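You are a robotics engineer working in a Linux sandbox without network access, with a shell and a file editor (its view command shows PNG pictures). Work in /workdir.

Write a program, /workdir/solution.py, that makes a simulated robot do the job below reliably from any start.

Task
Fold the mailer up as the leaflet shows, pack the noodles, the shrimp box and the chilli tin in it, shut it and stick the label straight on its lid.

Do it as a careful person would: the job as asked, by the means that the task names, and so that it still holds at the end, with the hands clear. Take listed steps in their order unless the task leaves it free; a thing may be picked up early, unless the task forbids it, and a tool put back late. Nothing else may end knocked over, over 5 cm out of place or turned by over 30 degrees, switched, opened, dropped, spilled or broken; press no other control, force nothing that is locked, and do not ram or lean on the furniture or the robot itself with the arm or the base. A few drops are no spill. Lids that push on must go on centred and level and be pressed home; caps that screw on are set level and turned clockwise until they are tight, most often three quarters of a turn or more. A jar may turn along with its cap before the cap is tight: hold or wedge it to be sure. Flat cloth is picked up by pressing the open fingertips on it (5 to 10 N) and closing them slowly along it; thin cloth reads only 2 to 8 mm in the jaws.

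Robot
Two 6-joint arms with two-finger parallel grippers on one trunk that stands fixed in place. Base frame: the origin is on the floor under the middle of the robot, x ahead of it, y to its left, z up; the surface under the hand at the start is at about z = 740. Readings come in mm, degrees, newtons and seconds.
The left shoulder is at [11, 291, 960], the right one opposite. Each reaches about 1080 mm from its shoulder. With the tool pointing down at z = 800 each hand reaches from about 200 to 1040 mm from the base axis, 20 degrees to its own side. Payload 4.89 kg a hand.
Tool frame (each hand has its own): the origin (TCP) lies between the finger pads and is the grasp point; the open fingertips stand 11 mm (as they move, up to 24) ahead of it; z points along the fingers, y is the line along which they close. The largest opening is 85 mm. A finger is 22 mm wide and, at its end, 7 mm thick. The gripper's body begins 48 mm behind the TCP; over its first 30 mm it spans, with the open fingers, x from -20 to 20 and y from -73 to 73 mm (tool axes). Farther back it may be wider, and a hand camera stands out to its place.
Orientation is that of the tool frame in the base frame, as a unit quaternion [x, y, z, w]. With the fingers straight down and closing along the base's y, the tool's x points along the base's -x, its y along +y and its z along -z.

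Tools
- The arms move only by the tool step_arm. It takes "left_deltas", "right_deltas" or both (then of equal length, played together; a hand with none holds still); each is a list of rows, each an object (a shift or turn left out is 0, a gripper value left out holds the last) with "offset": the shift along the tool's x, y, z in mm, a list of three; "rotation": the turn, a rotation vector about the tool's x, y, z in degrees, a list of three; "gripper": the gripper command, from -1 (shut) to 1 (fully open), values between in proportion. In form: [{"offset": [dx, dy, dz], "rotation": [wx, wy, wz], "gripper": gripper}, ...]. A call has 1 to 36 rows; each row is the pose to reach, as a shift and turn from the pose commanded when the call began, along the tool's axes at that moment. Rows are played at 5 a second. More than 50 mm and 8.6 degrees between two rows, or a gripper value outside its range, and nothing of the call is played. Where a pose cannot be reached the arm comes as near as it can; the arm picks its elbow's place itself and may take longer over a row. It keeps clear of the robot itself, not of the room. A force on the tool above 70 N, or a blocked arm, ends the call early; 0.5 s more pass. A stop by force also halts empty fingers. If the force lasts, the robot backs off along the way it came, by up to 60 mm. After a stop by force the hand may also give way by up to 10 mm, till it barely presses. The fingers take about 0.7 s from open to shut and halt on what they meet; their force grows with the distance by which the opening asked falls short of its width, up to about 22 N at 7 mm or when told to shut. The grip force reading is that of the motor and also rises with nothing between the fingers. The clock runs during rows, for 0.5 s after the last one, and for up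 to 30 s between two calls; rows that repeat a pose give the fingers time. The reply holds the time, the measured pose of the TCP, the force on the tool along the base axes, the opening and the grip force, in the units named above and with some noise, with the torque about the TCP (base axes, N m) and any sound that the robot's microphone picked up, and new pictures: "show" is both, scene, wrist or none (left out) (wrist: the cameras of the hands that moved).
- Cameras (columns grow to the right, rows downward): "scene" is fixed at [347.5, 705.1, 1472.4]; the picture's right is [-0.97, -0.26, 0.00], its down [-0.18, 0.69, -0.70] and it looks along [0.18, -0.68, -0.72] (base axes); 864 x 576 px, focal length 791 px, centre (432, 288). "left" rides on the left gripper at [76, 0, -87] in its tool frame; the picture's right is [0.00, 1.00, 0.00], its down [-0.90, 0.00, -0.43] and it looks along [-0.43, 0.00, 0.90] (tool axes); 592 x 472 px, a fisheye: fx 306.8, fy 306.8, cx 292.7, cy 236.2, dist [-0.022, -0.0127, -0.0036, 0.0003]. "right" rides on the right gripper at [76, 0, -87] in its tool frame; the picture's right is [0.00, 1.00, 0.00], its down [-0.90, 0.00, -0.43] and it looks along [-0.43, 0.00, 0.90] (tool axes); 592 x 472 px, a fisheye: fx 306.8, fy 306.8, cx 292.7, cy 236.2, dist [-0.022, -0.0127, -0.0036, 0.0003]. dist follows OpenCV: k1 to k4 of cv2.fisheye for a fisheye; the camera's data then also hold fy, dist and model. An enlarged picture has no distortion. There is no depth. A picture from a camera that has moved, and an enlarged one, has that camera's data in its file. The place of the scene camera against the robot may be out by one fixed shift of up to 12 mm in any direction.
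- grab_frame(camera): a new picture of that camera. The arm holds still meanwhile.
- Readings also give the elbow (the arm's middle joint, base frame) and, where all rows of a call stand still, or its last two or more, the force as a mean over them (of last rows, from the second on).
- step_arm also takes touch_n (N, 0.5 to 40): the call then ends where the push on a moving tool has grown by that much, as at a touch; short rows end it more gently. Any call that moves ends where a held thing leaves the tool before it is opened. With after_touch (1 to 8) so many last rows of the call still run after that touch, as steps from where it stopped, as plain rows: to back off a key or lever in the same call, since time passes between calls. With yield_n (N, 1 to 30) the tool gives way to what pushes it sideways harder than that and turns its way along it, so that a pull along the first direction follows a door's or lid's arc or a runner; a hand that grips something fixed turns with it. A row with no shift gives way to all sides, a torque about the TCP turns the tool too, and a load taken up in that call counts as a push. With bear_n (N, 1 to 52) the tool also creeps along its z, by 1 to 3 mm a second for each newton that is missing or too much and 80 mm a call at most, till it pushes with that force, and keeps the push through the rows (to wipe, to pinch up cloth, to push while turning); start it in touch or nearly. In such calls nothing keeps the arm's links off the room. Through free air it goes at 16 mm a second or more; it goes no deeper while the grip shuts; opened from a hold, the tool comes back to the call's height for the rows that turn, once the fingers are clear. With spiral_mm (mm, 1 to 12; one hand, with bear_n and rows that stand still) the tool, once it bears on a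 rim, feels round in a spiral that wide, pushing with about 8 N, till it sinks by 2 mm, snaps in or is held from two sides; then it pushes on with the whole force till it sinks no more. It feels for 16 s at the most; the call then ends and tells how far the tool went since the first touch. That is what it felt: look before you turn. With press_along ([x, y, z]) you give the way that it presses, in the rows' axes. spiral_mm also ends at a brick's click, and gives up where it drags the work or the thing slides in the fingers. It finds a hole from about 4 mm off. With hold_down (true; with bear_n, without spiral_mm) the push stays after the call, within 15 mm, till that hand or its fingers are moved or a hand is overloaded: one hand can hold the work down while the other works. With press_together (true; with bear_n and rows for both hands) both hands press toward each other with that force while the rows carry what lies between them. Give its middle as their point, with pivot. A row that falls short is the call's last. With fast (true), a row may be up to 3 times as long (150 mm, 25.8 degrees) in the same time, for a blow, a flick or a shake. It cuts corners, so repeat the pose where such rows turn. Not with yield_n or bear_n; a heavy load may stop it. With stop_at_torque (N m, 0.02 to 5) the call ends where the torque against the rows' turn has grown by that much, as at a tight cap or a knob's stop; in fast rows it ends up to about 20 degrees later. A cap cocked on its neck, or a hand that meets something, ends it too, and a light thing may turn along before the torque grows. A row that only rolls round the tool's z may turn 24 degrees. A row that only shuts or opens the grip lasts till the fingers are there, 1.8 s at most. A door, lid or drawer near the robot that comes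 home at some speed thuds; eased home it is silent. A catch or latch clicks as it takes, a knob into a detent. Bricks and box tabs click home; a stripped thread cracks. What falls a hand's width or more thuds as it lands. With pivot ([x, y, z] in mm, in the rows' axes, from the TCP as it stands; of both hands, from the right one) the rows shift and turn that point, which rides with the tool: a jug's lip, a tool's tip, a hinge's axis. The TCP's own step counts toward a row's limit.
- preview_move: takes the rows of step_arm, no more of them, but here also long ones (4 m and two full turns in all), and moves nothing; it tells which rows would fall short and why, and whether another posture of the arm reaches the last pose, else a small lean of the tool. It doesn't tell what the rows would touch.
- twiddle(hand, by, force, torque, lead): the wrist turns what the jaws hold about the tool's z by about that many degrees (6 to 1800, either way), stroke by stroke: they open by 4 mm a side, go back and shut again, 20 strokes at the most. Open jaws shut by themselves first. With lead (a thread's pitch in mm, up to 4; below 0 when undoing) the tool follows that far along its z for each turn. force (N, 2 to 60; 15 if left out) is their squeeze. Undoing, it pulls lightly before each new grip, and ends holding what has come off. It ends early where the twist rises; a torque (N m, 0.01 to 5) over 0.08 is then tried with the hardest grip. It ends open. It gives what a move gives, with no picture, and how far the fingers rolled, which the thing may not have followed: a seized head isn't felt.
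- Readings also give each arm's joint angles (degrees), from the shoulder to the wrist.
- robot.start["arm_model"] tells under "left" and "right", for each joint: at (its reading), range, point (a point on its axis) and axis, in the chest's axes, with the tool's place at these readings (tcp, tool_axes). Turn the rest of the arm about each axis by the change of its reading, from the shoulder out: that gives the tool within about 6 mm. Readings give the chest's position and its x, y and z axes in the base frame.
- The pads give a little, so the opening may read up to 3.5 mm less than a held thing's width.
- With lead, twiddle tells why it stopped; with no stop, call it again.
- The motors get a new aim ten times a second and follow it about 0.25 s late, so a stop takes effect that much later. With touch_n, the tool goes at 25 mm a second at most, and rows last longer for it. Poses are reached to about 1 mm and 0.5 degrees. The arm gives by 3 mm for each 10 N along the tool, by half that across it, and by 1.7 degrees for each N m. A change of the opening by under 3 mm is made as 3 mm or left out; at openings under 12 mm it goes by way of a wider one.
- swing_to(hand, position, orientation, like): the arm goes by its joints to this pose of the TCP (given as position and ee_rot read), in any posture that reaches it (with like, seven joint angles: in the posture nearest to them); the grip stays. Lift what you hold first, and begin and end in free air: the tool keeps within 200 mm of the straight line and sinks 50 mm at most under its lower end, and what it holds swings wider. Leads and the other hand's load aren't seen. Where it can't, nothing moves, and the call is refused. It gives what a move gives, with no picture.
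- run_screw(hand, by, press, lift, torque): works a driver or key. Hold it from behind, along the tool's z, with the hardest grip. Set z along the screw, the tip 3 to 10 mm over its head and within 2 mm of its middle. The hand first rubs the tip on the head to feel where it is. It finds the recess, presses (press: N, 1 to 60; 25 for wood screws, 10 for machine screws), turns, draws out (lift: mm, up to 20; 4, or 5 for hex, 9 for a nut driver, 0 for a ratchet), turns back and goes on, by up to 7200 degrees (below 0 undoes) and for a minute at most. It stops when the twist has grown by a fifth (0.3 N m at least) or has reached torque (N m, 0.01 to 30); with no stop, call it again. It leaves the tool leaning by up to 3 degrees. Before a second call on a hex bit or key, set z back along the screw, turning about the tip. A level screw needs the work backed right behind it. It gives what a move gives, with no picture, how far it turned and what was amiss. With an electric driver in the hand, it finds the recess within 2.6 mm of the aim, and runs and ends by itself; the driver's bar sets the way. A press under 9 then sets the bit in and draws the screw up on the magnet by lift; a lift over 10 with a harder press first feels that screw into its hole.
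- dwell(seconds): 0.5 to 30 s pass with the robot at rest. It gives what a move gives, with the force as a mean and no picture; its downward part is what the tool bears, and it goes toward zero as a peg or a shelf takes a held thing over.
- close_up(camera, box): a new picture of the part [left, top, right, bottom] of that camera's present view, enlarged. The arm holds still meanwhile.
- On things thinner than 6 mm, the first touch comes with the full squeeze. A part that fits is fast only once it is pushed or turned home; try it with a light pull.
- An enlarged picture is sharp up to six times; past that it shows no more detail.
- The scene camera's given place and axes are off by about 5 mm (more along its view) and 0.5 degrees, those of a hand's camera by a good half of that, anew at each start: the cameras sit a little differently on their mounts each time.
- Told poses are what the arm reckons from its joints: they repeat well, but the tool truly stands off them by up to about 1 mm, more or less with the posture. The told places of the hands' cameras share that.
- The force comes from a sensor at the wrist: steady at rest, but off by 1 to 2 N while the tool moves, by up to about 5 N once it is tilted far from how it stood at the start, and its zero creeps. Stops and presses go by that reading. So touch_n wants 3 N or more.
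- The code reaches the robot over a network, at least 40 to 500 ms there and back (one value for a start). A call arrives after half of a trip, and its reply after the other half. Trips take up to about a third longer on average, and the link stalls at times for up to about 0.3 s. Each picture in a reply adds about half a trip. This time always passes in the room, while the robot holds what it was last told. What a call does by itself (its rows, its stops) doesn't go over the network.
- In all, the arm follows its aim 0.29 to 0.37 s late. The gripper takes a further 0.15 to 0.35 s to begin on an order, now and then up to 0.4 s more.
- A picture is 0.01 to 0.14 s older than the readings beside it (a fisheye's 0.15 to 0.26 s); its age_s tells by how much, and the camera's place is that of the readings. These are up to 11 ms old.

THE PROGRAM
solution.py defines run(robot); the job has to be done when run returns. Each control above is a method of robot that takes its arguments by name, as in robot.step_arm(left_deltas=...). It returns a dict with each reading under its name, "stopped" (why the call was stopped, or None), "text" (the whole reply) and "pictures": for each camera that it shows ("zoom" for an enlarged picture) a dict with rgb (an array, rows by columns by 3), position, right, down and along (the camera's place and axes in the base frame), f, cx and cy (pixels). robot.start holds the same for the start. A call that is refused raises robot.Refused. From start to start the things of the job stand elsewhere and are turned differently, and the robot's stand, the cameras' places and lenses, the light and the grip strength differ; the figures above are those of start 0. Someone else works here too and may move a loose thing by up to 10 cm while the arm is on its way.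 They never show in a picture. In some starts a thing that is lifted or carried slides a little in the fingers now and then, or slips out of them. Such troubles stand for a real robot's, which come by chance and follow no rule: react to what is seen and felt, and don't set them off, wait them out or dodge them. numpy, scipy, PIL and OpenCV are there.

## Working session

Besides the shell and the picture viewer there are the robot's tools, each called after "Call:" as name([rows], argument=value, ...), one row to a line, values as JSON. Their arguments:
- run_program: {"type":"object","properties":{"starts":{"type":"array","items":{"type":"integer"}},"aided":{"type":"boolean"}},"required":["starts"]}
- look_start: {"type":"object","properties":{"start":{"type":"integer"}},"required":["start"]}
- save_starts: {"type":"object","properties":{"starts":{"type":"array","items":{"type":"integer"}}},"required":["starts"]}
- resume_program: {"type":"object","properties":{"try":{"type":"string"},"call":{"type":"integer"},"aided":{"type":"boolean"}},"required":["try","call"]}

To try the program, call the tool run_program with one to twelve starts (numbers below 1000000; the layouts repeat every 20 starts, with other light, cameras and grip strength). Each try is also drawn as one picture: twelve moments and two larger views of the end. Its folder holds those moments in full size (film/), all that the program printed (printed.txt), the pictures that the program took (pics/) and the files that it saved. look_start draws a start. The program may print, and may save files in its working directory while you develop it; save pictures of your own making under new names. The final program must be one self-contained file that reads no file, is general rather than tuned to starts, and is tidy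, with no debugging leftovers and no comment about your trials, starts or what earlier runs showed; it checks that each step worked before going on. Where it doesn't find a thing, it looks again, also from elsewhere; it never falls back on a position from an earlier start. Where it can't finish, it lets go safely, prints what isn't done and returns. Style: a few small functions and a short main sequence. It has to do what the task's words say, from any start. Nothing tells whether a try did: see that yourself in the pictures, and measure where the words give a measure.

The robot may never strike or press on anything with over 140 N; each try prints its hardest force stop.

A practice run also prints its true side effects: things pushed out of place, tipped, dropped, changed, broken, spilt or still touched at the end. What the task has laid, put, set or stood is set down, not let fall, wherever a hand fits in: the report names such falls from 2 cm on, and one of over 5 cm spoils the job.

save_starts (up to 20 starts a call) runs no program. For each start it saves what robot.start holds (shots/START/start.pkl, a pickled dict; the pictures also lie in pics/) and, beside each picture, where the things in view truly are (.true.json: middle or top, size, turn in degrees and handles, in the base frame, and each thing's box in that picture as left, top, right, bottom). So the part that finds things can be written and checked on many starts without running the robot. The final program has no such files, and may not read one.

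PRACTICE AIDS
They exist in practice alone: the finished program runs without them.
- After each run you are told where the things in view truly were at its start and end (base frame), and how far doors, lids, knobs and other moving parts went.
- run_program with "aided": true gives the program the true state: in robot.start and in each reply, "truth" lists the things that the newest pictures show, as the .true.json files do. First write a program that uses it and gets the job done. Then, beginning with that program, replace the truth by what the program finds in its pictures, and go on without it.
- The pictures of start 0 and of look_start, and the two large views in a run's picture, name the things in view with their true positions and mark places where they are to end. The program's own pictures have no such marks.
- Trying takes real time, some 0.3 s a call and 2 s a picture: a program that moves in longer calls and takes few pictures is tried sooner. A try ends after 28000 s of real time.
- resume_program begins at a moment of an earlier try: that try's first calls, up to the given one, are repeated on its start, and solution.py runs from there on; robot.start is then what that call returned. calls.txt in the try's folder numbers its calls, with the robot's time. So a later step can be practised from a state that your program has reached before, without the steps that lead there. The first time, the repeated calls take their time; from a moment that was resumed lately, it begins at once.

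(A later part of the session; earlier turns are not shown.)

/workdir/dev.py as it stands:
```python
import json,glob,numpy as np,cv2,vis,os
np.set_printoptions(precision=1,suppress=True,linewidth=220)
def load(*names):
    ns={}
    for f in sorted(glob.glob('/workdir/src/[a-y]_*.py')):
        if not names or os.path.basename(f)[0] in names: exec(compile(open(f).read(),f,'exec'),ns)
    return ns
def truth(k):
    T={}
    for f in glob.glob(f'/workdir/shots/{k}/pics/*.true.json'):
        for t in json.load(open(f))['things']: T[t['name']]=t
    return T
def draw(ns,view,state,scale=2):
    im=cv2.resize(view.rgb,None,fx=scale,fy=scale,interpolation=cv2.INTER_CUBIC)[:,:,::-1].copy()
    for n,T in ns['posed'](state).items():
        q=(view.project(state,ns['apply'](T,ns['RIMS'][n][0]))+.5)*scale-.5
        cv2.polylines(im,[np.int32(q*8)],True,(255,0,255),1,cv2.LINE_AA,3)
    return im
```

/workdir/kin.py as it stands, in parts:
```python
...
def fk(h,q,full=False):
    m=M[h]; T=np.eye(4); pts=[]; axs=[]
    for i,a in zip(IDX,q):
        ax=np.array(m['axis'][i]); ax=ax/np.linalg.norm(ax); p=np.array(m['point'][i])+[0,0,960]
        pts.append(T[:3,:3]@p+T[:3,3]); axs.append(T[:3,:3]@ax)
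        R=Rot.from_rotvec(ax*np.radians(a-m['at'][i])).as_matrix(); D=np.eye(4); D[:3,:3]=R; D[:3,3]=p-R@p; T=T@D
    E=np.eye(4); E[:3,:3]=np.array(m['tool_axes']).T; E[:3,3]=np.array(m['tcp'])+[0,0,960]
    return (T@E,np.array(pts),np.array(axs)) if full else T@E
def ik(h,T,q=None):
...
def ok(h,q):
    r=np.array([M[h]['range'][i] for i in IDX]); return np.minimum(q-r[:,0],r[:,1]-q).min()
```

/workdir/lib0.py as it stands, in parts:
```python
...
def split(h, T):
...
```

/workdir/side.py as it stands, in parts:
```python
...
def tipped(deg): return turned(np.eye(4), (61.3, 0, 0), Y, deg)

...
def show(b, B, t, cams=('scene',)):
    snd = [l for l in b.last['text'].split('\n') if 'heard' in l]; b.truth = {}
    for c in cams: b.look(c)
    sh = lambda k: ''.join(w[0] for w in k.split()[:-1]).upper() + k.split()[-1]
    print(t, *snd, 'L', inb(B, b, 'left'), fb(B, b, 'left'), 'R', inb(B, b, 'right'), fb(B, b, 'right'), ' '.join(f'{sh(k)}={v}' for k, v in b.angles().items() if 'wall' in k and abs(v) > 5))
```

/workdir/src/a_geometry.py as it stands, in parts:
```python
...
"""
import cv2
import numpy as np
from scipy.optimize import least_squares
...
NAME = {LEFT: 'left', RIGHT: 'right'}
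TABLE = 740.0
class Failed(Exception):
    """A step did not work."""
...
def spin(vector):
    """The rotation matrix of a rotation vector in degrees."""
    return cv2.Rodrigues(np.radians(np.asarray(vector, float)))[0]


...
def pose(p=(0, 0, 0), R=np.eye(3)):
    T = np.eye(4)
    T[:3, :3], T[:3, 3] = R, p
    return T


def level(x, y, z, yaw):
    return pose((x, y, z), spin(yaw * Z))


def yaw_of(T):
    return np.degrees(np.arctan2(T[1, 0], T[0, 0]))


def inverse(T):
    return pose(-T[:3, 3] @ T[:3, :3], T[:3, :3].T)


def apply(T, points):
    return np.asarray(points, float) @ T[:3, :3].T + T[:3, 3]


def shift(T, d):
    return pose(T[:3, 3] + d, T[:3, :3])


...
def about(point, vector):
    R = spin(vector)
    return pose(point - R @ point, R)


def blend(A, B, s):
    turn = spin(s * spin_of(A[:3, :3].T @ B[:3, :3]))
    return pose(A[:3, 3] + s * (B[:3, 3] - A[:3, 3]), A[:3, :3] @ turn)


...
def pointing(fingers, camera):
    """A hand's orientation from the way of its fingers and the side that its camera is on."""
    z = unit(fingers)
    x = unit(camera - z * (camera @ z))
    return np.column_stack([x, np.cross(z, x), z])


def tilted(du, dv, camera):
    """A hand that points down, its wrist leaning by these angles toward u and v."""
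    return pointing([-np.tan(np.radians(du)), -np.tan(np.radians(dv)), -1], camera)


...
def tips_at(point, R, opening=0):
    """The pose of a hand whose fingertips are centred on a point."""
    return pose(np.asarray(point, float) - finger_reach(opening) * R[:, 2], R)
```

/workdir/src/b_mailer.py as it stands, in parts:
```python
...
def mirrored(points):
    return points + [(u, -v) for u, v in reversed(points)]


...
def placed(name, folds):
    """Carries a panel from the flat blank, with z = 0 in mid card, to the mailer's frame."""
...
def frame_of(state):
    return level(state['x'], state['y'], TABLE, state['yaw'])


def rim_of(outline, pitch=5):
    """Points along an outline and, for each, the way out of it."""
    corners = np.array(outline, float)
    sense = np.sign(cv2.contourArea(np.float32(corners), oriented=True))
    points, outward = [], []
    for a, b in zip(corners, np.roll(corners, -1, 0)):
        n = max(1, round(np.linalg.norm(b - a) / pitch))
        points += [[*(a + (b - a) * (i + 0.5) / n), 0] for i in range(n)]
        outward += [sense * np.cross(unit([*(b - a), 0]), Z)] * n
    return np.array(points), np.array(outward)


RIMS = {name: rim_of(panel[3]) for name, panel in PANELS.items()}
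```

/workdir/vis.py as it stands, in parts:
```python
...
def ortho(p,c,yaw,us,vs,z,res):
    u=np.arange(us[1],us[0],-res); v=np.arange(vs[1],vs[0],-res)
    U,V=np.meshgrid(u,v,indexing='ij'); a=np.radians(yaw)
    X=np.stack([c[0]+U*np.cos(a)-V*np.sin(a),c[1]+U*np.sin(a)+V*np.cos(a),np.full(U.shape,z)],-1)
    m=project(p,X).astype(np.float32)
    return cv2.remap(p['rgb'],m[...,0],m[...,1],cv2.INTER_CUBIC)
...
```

```bash
cd /workdir && cat > tmp/t4.py <<'EOF'
import sys; sys.path.insert(0,'/workdir')
from dev import *
import kin
ns=load(); globals().update(ns)
def grip(c,beta,psi,cam=1):
    tile=pose((-15.3,0,0),spin(beta*Y))
    f=spin(-c*psi*Z)@X
    R=pointing(f,cam*Y)
    return tile@tips_at((-13,c*30,0),R)
def solve(G,h='left'):
    A=tips_at((500,300,1000),tilted(0,0,Y)); q,e=kin.ik(h,A)
    for s in np.linspace(0,1,6): q,e=kin.ik(h,blend(A,G,s),q)
    return q,e,kin.fk(h,q,True)[1]
for name,L in (('17',level(458,400,815,-1)),('18',level(481,462,815,22)),('x',level(450,440,815,33)),('y',level(450,330,815,-33)),('8',level(532,468,815,-1)),('10',level(517,367,815,-31))):
    print(name)
    for c,psi in ((1,0),(1,30),(1,45),(1,60),(-1,0),(-1,30),(-1,45)):
        out=[]
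        for beta in (30,45,60):
            G=L@shift(grip(c,beta,psi),(-20,0,0)); q,e,P=solve(G)
            out+=[f"| b{beta} m={kin.ok('left',q):.0f}{'!' if e>.01 else ''}",np.int32(q),int(P[3][2])]
        print('  ',c,psi,*out)
EOF
python3 tmp/t4.py
```

```text
17
   1 0 | b30 m=-106! [-91 214 168 379  30 174] 970 | b45 m=-15! [ -53   61  179  269   56 -135] 971 | b60 m=-2 [ -40   -7  166  181   70 -127] 1016
   1 30 | b30 m=-2 [-82   0 166 121  36 146] 1005 | b45 m=0 [-70  -8 162 128  42 174] 1028 | b60 m=9 [ -59   -8  154  130   51 -163] 1053
   1 45 | b30 m=11 [-75  11 152 107  40 138] 999 | b45 m=13 [-68   4 150 111  44 161] 1026 | b60 m=-3 [ -60    2  145  112   49 -178] 1048
   1 60 | b30 m=24 [-68  21 140  92  44 131] 981 | b45 m=24 [-64  17 138  95  47 151] 1005 | b60 m=5 [-60  15 136  95  50 169] 1024
   -1 0 | b30 m=-98! [ -70  175  165  370   35 -146] 908 | b45 m=-54 [ -35  108  179  327   65 -117] 949 | b60 m=-2 [ -24   -2  165  190   77 -112] 1010
   -1 30 | b30 m=1 [ 15  61 156 272 131 -80] 855 | b45 m=5 [ 12  36 159 235 127 -79] 923 | b60 m=9 [ 10  15 155 195 124 -80] 983
   -1 45 | b30 m=14 [ 25  52 149 240 153 -62] 854 | b45 m=12 [ 22  34 151 209 147 -61] 919 | b60 m=16 [ 19  20 148 179 141 -63] 972
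18
   1 0 | b30 m=-52 [ -46   99  167  324   69 -102] 869 | b45 m=-7 [ -38   45  171  260   78 -101] 943 | b60 m=2 [ -33    2  162  193   84 -100] 1007
   1 30 | b30 m=-17! [-93  30 180 182  29 163] 991 | b45 m=-8 [ -75    2  172  171   37 -158] 993 | b60 m=2 [ -64   -7  161  153   48 -140] 1027
   1 45 | b30 m=-1 [-86   9 165 128  30 151] 988 | b45 m=-3 [-78   1 161 131  35 178] 1009 | b60 m=9 [ -69    0  155  129   42 -161] 1031
   1 60 | b30 m=13 [-80  18 151 105  34 138] 977 | b45 m=14 [-76  13 149 108  37 160] 999 | b60 m=-5 [-71  11 145 108  41 179] 1016
   -1 0 | b30 m=-17 [-15  67 162 289  95 -86] 868 | b45 m=-0 [-17  33 164 242  93 -86] 941 | b60 m=6 [-18   5 157 193  91 -86] 1006
   -1 30 | b30 m=16 [ 13  45 147 228 147 -56] 878 | b45 m=16 [  9  26 148 197 138 -55] 948 | b60 m=20 [  5  14 143 169 130 -58] 1005
   -1 45 | b30 m=11 [ 17  36 141 181 159 -25] 909 | b45 m=20 [ 14  26 139 163 149 -32] 961 | b60 m=28 [ 11  20 134 146 141 -40] 1003
x
   1 0 | b30 m=-31 [-12  80 165 303 107 -79] 869 | b45 m=-7 [-18  44 170 259 100 -79] 942 | b60 m=-1 [-22   0 164 194  95 -81] 1007
   1 30 | b30 m=-30! [-109   23  194  168   31  142] 1039 | b45 m=-30 [-103   15  193  185   41  176] 1027 | b60 m=-8 [ -69  -31  172  144   48 -133] 1019
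   1 45 | b30 m=-9! [-133  -94  172   11   62  124] 1007 | b45 m=-9 [-96 -41 172  91  40 167] 1020 | b60 m=-4 [ -80  -22  167  120   42 -161] 1031
   1 60 | b30 m=-3 [-98  13 167 113  41 133] 980 | b45 m=-1 [-90   2 164 110  40 157] 1002 | b60 m=-4 [-82   0 160 110  41 179] 1017
   -1 0 | b30 m=6 [  6  55 158 267 123 -67] 874 | b45 m=2 [  0  28 161 230 112 -65] 947 | b60 m=7 [ -7   4 157 189 102 -67] 1010
   -1 30 | b30 m=16 [ 21  31 145 180 154 -20] 929 | b45 m=21 [ 16  19 143 165 142 -28] 984 | b60 m=25 [ 10  12 139 149 131 -37] 1030
   -1 45 | b30 m=15 [ 21  27 132 127 155  12] 969 | b45 m=24 [ 18  22 131 128 146  -5] 1000 | b60 m=32 [ 14  19 128 123 137 -19] 1030
y
   1 0 | b30 m=-10 [-69   5 173 158  32 155] 990 | b45 m=-4 [ -53   -4  168  167   45 -175] 1006 | b60 m=4 [ -37   -8  159  161   61 -157] 1037
   1 30 | b30 m=18 [-57  11 146 108  41 138] 1012 | b45 m=15 [-50   5 144 114  48 160] 1044 | b60 m=-4 [-41   3 140 116  56 178] 1070
   1 45 | b30 m=30 [-51  20 133  93  47 132] 1003 | b45 m=23 [-47  15 132  97  52 152] 1034 | b60 m=5 [-41  13 129  99  57 170] 1058
   1 60 | b30 m=43 [-45  30 121  79  53 127] 983 | b45 m=30 [-42  26 120  82  56 145] 1008 | b60 m=12 [-39  24 119  84  59 162] 1028
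   -1 0 | b30 m=-9 [-80 -76 173  61  37 138] 1012 | b45 m=-11 [ -52  -20  175  159   45 -173] 1003 | b60 m=-1 [ -30  -15  164  163   63 -150] 1032
   -1 30 | b30 m=-89 [ -45  141  163  361   50 -129] 854 | b45 m=-33 [  -9   82  171  306   87 -118] 908 | b60 m=-3 [   2   25  166  231  102 -116] 961
   -1 45 | b30 m=-31 [  12   79  157  303  116 -101] 823 | b45 m=-3 [  16   60  161  275  122 -103] 876 | b60 m=4 [  19   37  160  237  127 -104] 925
8
   1 0 | b30 m=-1 [ -62   62  165  266   39 -134] 892 | b45 m=2 [ -50   23  162  217   56 -131] 959 | b60 m=11 [ -40    5  152  182   70 -127] 1017
   1 30 | b30 m=7 [-68  17 152 144  28 167] 979 | b45 m=2 [ -61   10  148  143   39 -172] 1013 | b60 m=17 [ -54    7  140  135   50 -158] 1047
   1 45 | b30 m=26 [-66  20 138 109  32 147] 991 | b45 m=6 [-61  16 136 114  39 169] 1019 | b60 m=2 [ -56   15  131  112   47 -173] 1044
   1 60 | b30 m=40 [-62  29 124  86  39 135] 979 | b45 m=20 [-59  26 123  90  42 154] 1003 | b60 m=2 [-56  25 120  91  47 172] 1022
   -1 0 | b30 m=-11 [ -49   71  165  284   47 -121] 880 | b45 m=0 [ -39   27  163  229   62 -120] 951 | b60 m=10 [ -30    6  154  186   74 -118] 1012
   -1 30 | b30 m=1 [ -6  57 152 271 113 -93] 848 | b45 m=10 [ -5  37 153 238 115 -94] 913 | b60 m=15 [ -4  20 149 202 117 -94] 972
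   -1 45 | b30 m=18 [  6  55 143 255 140 -85] 832 | b45 m=18 [  6  40 145 227 138 -84] 891 | b60 m=20 [  5  28 143 197 137 -84] 945
10
   1 0 | b30 m=-1 [ -56   28  162  195   30 -175] 948 | b45 m=6 [ -46   11  157  181   46 -162] 991 | b60 m=14 [ -35    3  149  166   62 -152] 1033
   1 30 | b30 m=27 [-52  18 136 111  36 145] 1006 | b45 m=9 [-47  13 135 118  45 166] 1038 | b60 m=-2 [ -40   11  130  118   55 -176] 1066
   1 45 | b30 m=39 [-48  26 123  90  43 135] 1001 | b45 m=19 [-44  22 122  96  48 155] 1032 | b60 m=2 [-39  21 119  97  55 172] 1056
   1 60 | b30 m=46 [-44  35 110  74  50 128] 982 | b45 m=28 [-41  32 109  78  53 147] 1008 | b60 m=11 [-38  31 107  79  57 164] 1027
   -1 0 | b30 m=-8 [ -56   44  171  221   30 -174] 946 | b45 m=-1 [ -42   11  164  192   47 -157] 985 | b60 m=9 [ -29    0  155  170   64 -146] 1029
   -1 30 | b30 m=-34 [ -27   82  162  307   67 -117] 848 | b45 m=-0 [ -15   50  164  266   84 -120] 908 | b60 m=5 [  -5   22  159  222   98 -121] 960
   -1 45 | b30 m=-20 [   0   70  153  292  106 -105] 822 | b45 m=7 [   4   53  156  266  113 -110] 873 | b60 m=10 [   8   35  154  234  121 -112] 919
```

```bash
cd /workdir
cat > tmp/t5.py <<'EOF'
import sys; sys.path.insert(0,'/workdir')
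from dev import *
ims=[]
for k in range(20):
    T=truth(k)
    p=vis.load(f'shots/{k}/pics/000_right.png'); c=T['shrimp box']
    a=vis.ortho(p,c['centre'],0,(-150,150),(-110,110),766,1.3)
    p=vis.load(f'shots/{k}/pics/000_left.png'); c=T['label']
    b=vis.ortho(p,c['centre'],0,(-150,150),(-110,110),815,1.3)
    ims.append(np.hstack([a,b]))
cv2.imwrite('tmp/m.png',np.vstack([np.hstack(ims[i:i+5]) for i in range(0,20,5)])[:,:,::-1])
EOF
python3 tmp/t5.py
```

```text
(no output)
```

View /workdir/tmp/m.png

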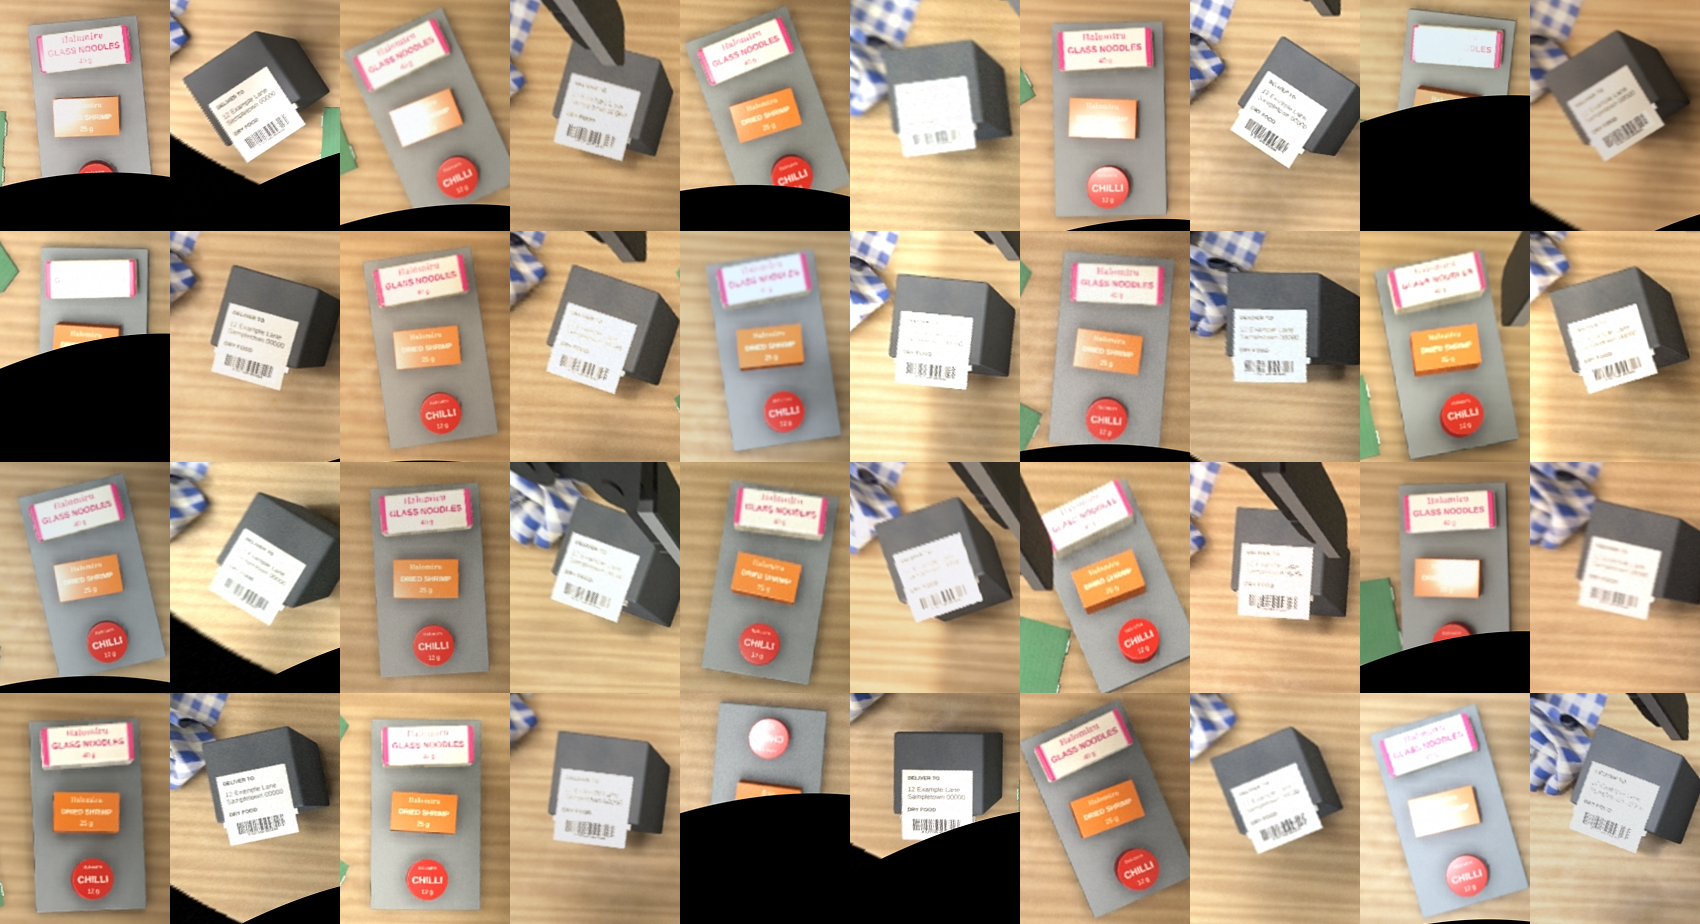

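```bash
cd /workdir/src && cat > c_sight.py <<'EOF'
# ---------------------------------------------------------------- seeing

class View:
    """A picture from a hand's camera, with the error of that camera's mount."""

    def __init__(self, side, picture, mounts):
        self.side, self.lens, self.mounts = side, picture, mounts
        axes = np.column_stack([picture[k] for k in ('right', 'down', 'along')])
        self.told = pose(picture['position'], axes)
        self.rgb = cv2.GaussianBlur(np.float32(picture['rgb']), (0, 0), 0.7)
        r, g, b = cv2.split(self.rgb)
        self.tint = g - r
        self.green = np.float32((g - np.maximum(r, b)) / (g + 10) > 0.1)
        self.wood = np.float32((r > 1.06 * g) & (g > 1.12 * b) & (r > 60))

    def camera(self, state=()):
        errors = {**self.mounts, **dict(state)}
        error = [errors.get((self.side, i), 0) for i in range(6)]
        return self.told @ pose(error[:3], spin(error[3:]))

    def project(self, points, state=()):
        p, lens = apply(inverse(self.camera(state)), points), self.lens
        radius = np.hypot(p[..., 0], p[..., 1]) + 1e-9
        angle = np.minimum(np.arctan2(radius, p[..., 2]), 1.35)
        scale = angle * np.polyval([*lens['dist'][::-1], 1], angle ** 2) / radius
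        return p[..., :2] * scale[..., None] * [lens['f'], lens['fy']] + [lens['cx'], lens['cy']]

    def flattened(self, image, xs, ys, z):
        """An image of this view laid onto a level plane: rows along x, columns along y."""
        return sample(image, self.project(np.stack(np.meshgrid(xs, ys, [z], indexing='ij'), -1)[:, :, 0]))


def sample(image, pixels):
    pixels = np.float32(pixels)
    return cv2.remap(image, pixels[..., 0], pixels[..., 1], cv2.INTER_LINEAR)


def match_rim(view, state, carry, rim, outward, span, strength):
    """Pairs the points of a rim with the best edge within span pixels across it."""
    at, beyond, along = (view.project(apply(carry(state), rim + d), state)
                         for d in (0, outward, np.cross(outward, Z)))
    normal = (along - at) @ [[0, 1], [-1, 0]]
    normal *= (np.sign(np.sum(normal * (beyond - at), 1)) / np.linalg.norm(normal, axis=1))[:, None]
    steps = np.arange(-span - 0.5, span + 0.6, 0.5)
    edge, allowed = strength(lambda d: at[:, None] + (steps[:, None] + d) * normal[:, None])
    before, here, after = edge[:, :-2], edge[:, 1:-1], edge[:, 2:]
    peaks = allowed[:, 1:-1] & (here >= before) & (here > after) & (here > 0)
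    best = np.arange(len(rim)), np.argmax(peaks * here / (span + np.abs(steps[1:-1])), 1)
    bend = np.maximum(2 * here - before - after, 1e-6)
    offset = steps[1:-1][best[1]] + 0.25 * ((after - before) / bend)[best]
    found = peaks.any(1)
    return view, carry, rim[found], (at + offset[:, None] * normal)[found], normal[found]


def refine(views, state, spread, matcher, spans):
    """Fits the named parts of a state, each within about its spread, to the edges in the views.

    Returns the new state and how far, in pixels, each edge that was found misses it."""
    keys, sigma = list(spread), np.array(list(spread.values()), float)
    start = np.array([state.get(k, 0) for k in keys], float)

    def state_at(x):
        return {**state, **dict(zip(keys, start + x * sigma))}

    def misses(x, matches):
        trial = state_at(x)
        return np.concatenate([0.7 * x] + [
            np.sum((view.project(apply(carry(trial), rim), trial) - seen) * normal, 1)
            for view, carry, rim, seen, normal in matches if len(rim)])

    x = np.zeros(len(keys))
    for span in spans:
        matches = [m for view in views for m in matcher(view, state_at(x), span)]
        x = least_squares(misses, x, args=(matches,), loss='cauchy', f_scale=span / 3, max_nfev=8).x
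    return state_at(x), np.abs(misses(x, matches)[len(keys):])


def panel_pose(name, state):
    return frame_of(state) @ tipped(state.get('tip', 0)) @ placed(name, state)


def silhouette(view, state):
    mask = np.zeros(view.green.shape, np.float32)
    for name, (rim, _) in RIMS.items():
        outline = view.project(apply(panel_pose(name, state), rim), state)
        cv2.fillPoly(mask, [np.int32(np.round(outline * 16))], 1, shift=4)
    return mask


def mailer_edges(view, state, span):
    """Matches the mailer's silhouette to places where green card borders on the table."""
    covered = silhouette(view, state)

    def strength(across):
        line = across(0)[:, [round(2 * span) + 1]]
        free = sample(covered, across(3)[:, [round(2 * span) + 1]]) + (sample(covered, line) < 0) < 0.5
        allowed = free & (sample(view.green, across(-2.5)) > 0.5) & (sample(view.wood, across(2.5)) > 0.5)
        return sample(view.tint, across(-0.5)) - sample(view.tint, across(0.5)), allowed

    for name, (rim, outward) in RIMS.items():
        carry = partial(panel_pose, name)
        face = np.sign(apply(inverse(carry(state)), view.camera(state)[:3, 3])[2])
        yield match_rim(view, state, carry, rim + 1.5 * face * Z, outward, span, strength)


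def cover_green(views, state, spread):
    """Moves the named parts of a state until the silhouette covers green and leaves the wood."""
    def merit(trial):
        strain = sum(((trial.get(k, 0) - state.get(k, 0)) / s) ** 2 for k, s in spread.items())
        return sum(np.vdot(silhouette(v, trial), v.green - v.wood) for v in views) - 20 * strain

    best, top = state, merit(state)
    for stride in (2, 1, 0.5, 0.25, 0.1):
        for _ in range(12):
            before = best
            for key, way in product(spread, (stride, -stride)):
                trial = {**best, key: best.get(key, 0) + way * spread[key]}
                value = merit(trial)
                if value > top:
                    best, top = trial, value
            if best is before:
                break
    return best


def misfit(views, state):
    """The share of the silhouette on which the pictures clearly disagree with a state."""
    wrong, area, near = 0, 1, np.ones((5, 5))
    for view in views:
        covered = silhouette(view, state)
        _, blobs = cv2.connectedComponents(np.uint8(view.green))
        card = view.green * np.isin(blobs, blobs[covered * view.green > 0])
        wrong += np.sum(cv2.erode(covered, near) * view.wood + (1 - cv2.dilate(covered, near)) * card)
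        area += np.sum(covered * (view.green + view.wood))
    return wrong / area if area > 2000 else 1


def fit_mailer(views, state, spread):
    """The state of the mailer that the views show. It may have been moved since it was last seen."""
    near = {'x': 8, 'y': 8, 'yaw': 3, **spread}
    for turn, wide in ((0, {}), *((t, {'x': 60, 'y': 60, 'yaw': 15}) for t in (0, 35, -35))):
        rough = {k: v for k, v in {**near, **wide}.items() if isinstance(k, str)}
        guess = cover_green(views, {**state, 'yaw': state['yaw'] + turn}, rough)
        fit, _ = refine(views, guess, near, mailer_edges, (10, 5, 3, 2))
        if misfit(views, fit) < 0.03:
            return fit
    raise Failed('the mailer is not seen in the shape that it should have')


def table_edge(views):
    """A frame on the table's front edge, with u into the table."""
    xs, ys, points = np.arange(180, 700), np.arange(-300, 400, 5), []
    for view in views:
        wood, green = (view.flattened(image, xs, ys, TABLE) for image in (view.wood, view.green))
        for y, top, card in zip(ys, wood.T, green.T):
            first = np.argmax(np.convolve(top, np.ones(15), 'valid') > 14)
            if first > 10 and card[:first].sum() < 1:
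                points.append((xs[first], y))
    if len(points) < 30:
        raise Failed("the table's edge is not seen")
    x, y = np.transpose(points)
    lines = [np.polyfit(y[[i, j]], x[[i, j]], 1) for i, j in combinations(range(0, len(x), 4), 2) if y[i] != y[j]]
    on_edge = max((np.abs(np.polyval(line, y) - x) < 3 for line in lines), key=np.sum)
    slope, x0 = np.polyfit(y[on_edge], x[on_edge], 1)
    return level(x0, 0, TABLE, -np.degrees(np.arctan(slope)))


# The loose things: their size along u, v and h, and the range of their hue.
THINGS = {
    'noodles': ((50, 120, 17), (305, 348)),
    'shrimp box': ((50, 85, 16), (15, 42)),
    'chilli tin': ((54, 54, 16), (348, 373)),
    'label': ((92, 92, 0), None),
}
GOODS = ('noodles', 'shrimp box', 'chilli tin')
BOARD, FEEDER = TABLE + 10, TABLE + 75


def thing_frame(thing):
    return level(thing['x'], thing['y'], thing['z'], thing['yaw'])


def thing_rim(name):
    u, v, _ = np.array(THINGS[name][0]) / 2
    if name == 'chilli tin':
        return rim_of([(u * np.cos(a), v * np.sin(a)) for a in np.radians(range(0, 360, 12))])
    return rim_of(mirrored([(-u, v), (u, v)]))


def thing_edges(name, view, thing, span):
    """Matches the silhouette of a thing to edges of any colour."""
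    def strength(across):
        edge = np.linalg.norm(sample(view.rgb, across(-0.7)) - sample(view.rgb, across(0.7)), axis=-1)
        return edge, edge > 14

    rim, outward = thing_rim(name)
    eye = apply(inverse(thing_frame(thing)), view.camera()[:3, 3])
    rim[np.sum(outward * (eye - rim), 1) < 0, 2] = THINGS[name][0][2]
    yield match_rim(view, thing, thing_frame, rim, outward, span, strength)


def settle(name, view, thing):
    """The exact place of a thing that is about where it is expected, else None."""
    fit, misses = refine([view], thing, {'x': 8, 'y': 8, 'yaw': 6}, partial(thing_edges, name), (7, 4, 2.5))
    return fit if np.sum(misses < 1.2) > 0.7 * len(thing_rim(name)[0]) else None


def stencil(name, yaw, pitch):
    """Where a thing shows its own colour, and where it does not."""
    (depth, width, _), _ = THINGS[name]
    x, y = np.mgrid[-120:121:pitch, -120:121:pitch]
    u, v, _ = np.moveaxis(np.stack([x, y, 0 * x], -1) @ spin(yaw * Z), -1, 0)
    out = np.hypot(u, v) - depth / 2 if name == 'chilli tin' else np.maximum(abs(u) - depth / 2, abs(v) - width / 2)
    own, other = out < 0, (out > 2) & (out < 14)
    if name == 'noodles':
        own &= abs(v) > 52
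    if name == 'label':
        other = (out > 2) & (u > -10) & (u < 70) & (abs(v) < 57)
    return own / own.sum(), other / other.sum()


def colour_maps(name, view):
    """How much each pixel looks like a thing, and like what cannot lie around it."""
    if name == 'label':
        return view.rgb.min(2) / 128, view.rgb.max(2) / 128
    hue, depth, light = cv2.split(cv2.cvtColor(view.rgb / 255, cv2.COLOR_RGB2HSV))
    low, high = THINGS[name][1]
    pale = np.median(depth[view.wood > 0]) + 0.04 if name == 'shrimp box' and view.wood.any() else 0.2
    own = np.clip((depth - pale) / 0.12, 0, 1) * ((hue - low) % 360 < high - low) * (light > 0.3)
    return np.float32(own), np.float32(own)


def spot(name, view, supports):
    """Searches a whole view for a thing that lies at one of these heights."""
    pitch, found = 3, []
    xs, ys = np.arange(200, 1000, pitch), np.arange(-700, 700, pitch)
    for z in supports:
        own, other = (view.flattened(m, xs, ys, z + THINGS[name][0][2]) for m in colour_maps(name, view))
        for yaw in [0] if name == 'chilli tin' else range(-90, 90, 6):
            inside, outside = stencil(name, yaw, pitch)
            merit = cv2.filter2D(own, -1, inside) - cv2.filter2D(other, -1, outside)
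            i, j = np.unravel_index(np.argmax(merit), merit.shape)
            found.append((merit[i, j], {'x': xs[i], 'y': ys[j], 'z': z, 'yaw': yaw}))
    merit, thing = max(found, key=lambda f: f[0])
    return settle(name, view, thing) if merit > 0.45 else None


EOF
python3 - <<'EOF'
s=open('c_sight.py').read()
s=s.replace("""        line = across(0)[:, [round(2 * span) + 1]]
        free = sample(covered, across(3)[:, [round(2 * span) + 1]]) + (sample(covered, line) < 0) < 0.5
""","""        free = sample(covered, across(3).mean(1, keepdims=True)) < 0.5
""")
open('c_sight.py','w').write(s)
s=open('a_geometry.py').read()
s=s.replace("import cv2\n","import re\nfrom functools import partial\nfrom itertools import combinations, product\n\nimport cv2\n")
open('a_geometry.py','w').write(s)
s=open('b_mailer.py').read()
s=s.replace('''def rim_of(''','''def tipped(angle):
    """Tips the mailer back about the crease of its back wall."""
    return about(61.3 * X, angle * Y)


def rim_of(''')
open('b_mailer.py','w').write(s)
EOF
cd .. && python3 - <<'EOF'
s=open('dev.py').read()
s=s.replace("cv2.resize(view.rgb,","cv2.resize(view.lens['rgb'],").replace("""    for n,T in ns['posed'](state).items():
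        q=(view.project(state,ns['apply'](T,ns['RIMS'][n][0]))+.5)*scale-.5""","""    for n in ns['RIMS']:
        q=(view.project(ns['apply'](ns['panel_pose'](n,state),ns['RIMS'][n][0]),state)+.5)*scale-.5""")
open('dev.py','w').write(s)
EOF
cat > tmp/t6.py <<'EOF'
import sys; sys.path.insert(0,'/workdir')
from dev import *
import time
ns=load(); globals().update(ns)
for k in range(20):
    T=truth(k); m=T['mailer']; st=dict(x=m['centre'][0],y=m['centre'][1],yaw=m['yaw']+90)
    mounts={}; V={s:View(s,vis.load(f'shots/{k}/pics/000_{NAME[s]}.png'),mounts) for s in NAME}
    sp={(s,i):[3,3,4,.3,.3,.3][i] for i in range(6) for s in NAME}
    t=time.time(); f=fit_mailer(list(V.values()),dict(x=500,y=0,yaw=0),sp); t=time.time()-t
    out=[k,np.array([f[q]-st[q] for q in st]),round(misfit(list(V.values()),f),3),f'{t:.1f}s']
    f,_=refine(list(V.values()),st,sp,mailer_edges,(20,10,5,3,2)); mounts.update({q:f[q] for q in sp})
    t=time.time()
    for n in THINGS:
        r=spot(n,V[1 if n=='label' else -1],[FEEDER] if n=='label' else [BOARD,TABLE])
        out+=[n[:3],r and np.array([r['x']-T[n]['centre'][0],r['y']-T[n]['centre'][1],r['z']-T[n]['foot_top_z'][0],(r['yaw']-T[n]['yaw'])%180-90 if n!='chilli tin' else 0])]
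    try: E=table_edge(list(V.values())); out+=['edge',round(E[0,3]),round(yaw_of(E),1)]
    except Failed: pass
    print(*out,f'{time.time()-t:.1f}s')
EOF
python3 tmp/t6.py
```

```text
0 [-2.2 -0.3 -0.4] 0.001 1.0s noo [2.6 0.7 0.  0.6] shr None chi None lab None edge 535 23.8 2.1s
1 [-2.2 -0.7  0.5] 0.001 1.0s noo None shr None chi [-5.  -1.1  0.   0. ] lab None edge 409 12.6 2.1s
2 [-1.2 -1.4  0.4] 0.0 1.1s noo [-2.3 -2.4  0.  -0.9] shr [ -3.9  -3.4 -10.   -0.8] chi None lab None edge 330 -0.2 2.0s
3 [-4.2 -0.4  0.7] 0.001 1.1s noo [ 2.2 -1.5  0.  -0.1] shr None chi None lab None edge 382 -0.3 1.9s
4 [-1.   2.1 -0.6] 0.001 1.1s noo None shr None chi None lab [ -1.6   2.5   1.  -89.7] edge 515 20.3 1.8s
5 [-1.5 -1.1  0.4] 0.001 1.1s noo [-3.2 -1.1  0.  -0.2] shr None chi None lab None edge 452 8.5 1.9s
6 [-1.5  0.8  0.3] 0.001 1.2s noo None shr None chi [-1.8 -0.4  0.   0. ] lab None edge 351 9.0 2.1s
7 [-1.1 -2.6 -0.5] 0.0 1.3s noo None shr [  7.7  -0.2 -10.    1.4] chi [ 3.1 -1.3  0.   0. ] lab None edge 381 0.7 2.1s
8 [-3.9 -1.7 -0. ] 0.001 1.3s noo None shr None chi None lab [ -0.4   2.4   1.  -89.4] edge 384 13.4 2.0s
9 [-1.1 -0.4  0.4] 0.011 1.2s noo None shr [-0.9 -1.3  0.  -0.5] chi [-2.1 -0.4  0.   0. ] lab [ 2.1  1.9  1.  89.5] edge 388 20.2 1.9s
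10 [-1.1 -3.7  0. ] 0.0 1.0s noo None shr None chi [-0.2 -0.8  0.   0. ] lab None edge 510 21.3 1.9s
11 [-0.6  1.6 -0.1] 0.007 1.2s noo None shr [  1.6  -0.7 -10.    0.1] chi [-0.8 -0.1  0.   0. ] lab None edge 481 0.2 2.0s
12 [-0.6 -0.8 -0.3] 0.0 1.1s noo None shr [ 2.9 -0.7  0.   0.2] chi [ 1.7 -0.7  0.   0. ] lab [ -1.4   2.3   1.  -89.8] edge 432 0.6 1.9s
13 [-2.7 -0.7 -0.1] 0.016 1.1s noo None shr [ 3.7 -0.3  0.   0.7] chi [ 2.6 -0.7  0.   0. ] lab [ -2.    2.3   1.  -89.2] edge 498 18.2 1.9s
14 [-1.2 -1.2 -0.2] 0.001 0.9s noo [ 1.8 -0.9  0.   0.5] shr None chi None lab None edge 328 1.1 1.9s
15 [ 0.1 -0.5  0.2] 0.0 1.1s noo [-0.8 -1.8  0.  -0.3] shr [  2.4  -4.  -10.    0.3] chi [-2.6 -1.6  0.   0. ] lab [ 3.5  0.6  1.  89.4] edge 281 19.6 2.0s
16 [-1.8  0.  -0. ] 0.005 1.2s noo [ 5.1 -9.5  0.   0.1] shr [ 0.3 -0.6  0.  -0.6] chi [ -1.6  -2.6 -10.    0. ] lab None edge 380 -0.1 2.0s
17 [-1.  -0.2 -0.1] 0.0 1.0s noo None shr None chi None lab [  1.1   1.6   1.  -89.6] edge 517 16.7 1.9s
18 [ 1.3 -0.7  0.1] 0.002 1.4s noo [-2.5 -1.1  0.  -0.6] shr [-2.4 -0.9  0.  -0.6] chi [-3.6 -0.8  0.   0. ] lab [  1.7   1.7   1.  -89.7] edge 280 -0.3 2.0s
19 [ 0.4  1.6 -0.2] 0.001 1.2s noo None shr None chi [ -1.6  -1.3 -10.    0. ] lab None edge 385 -0.5 2.0s
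```

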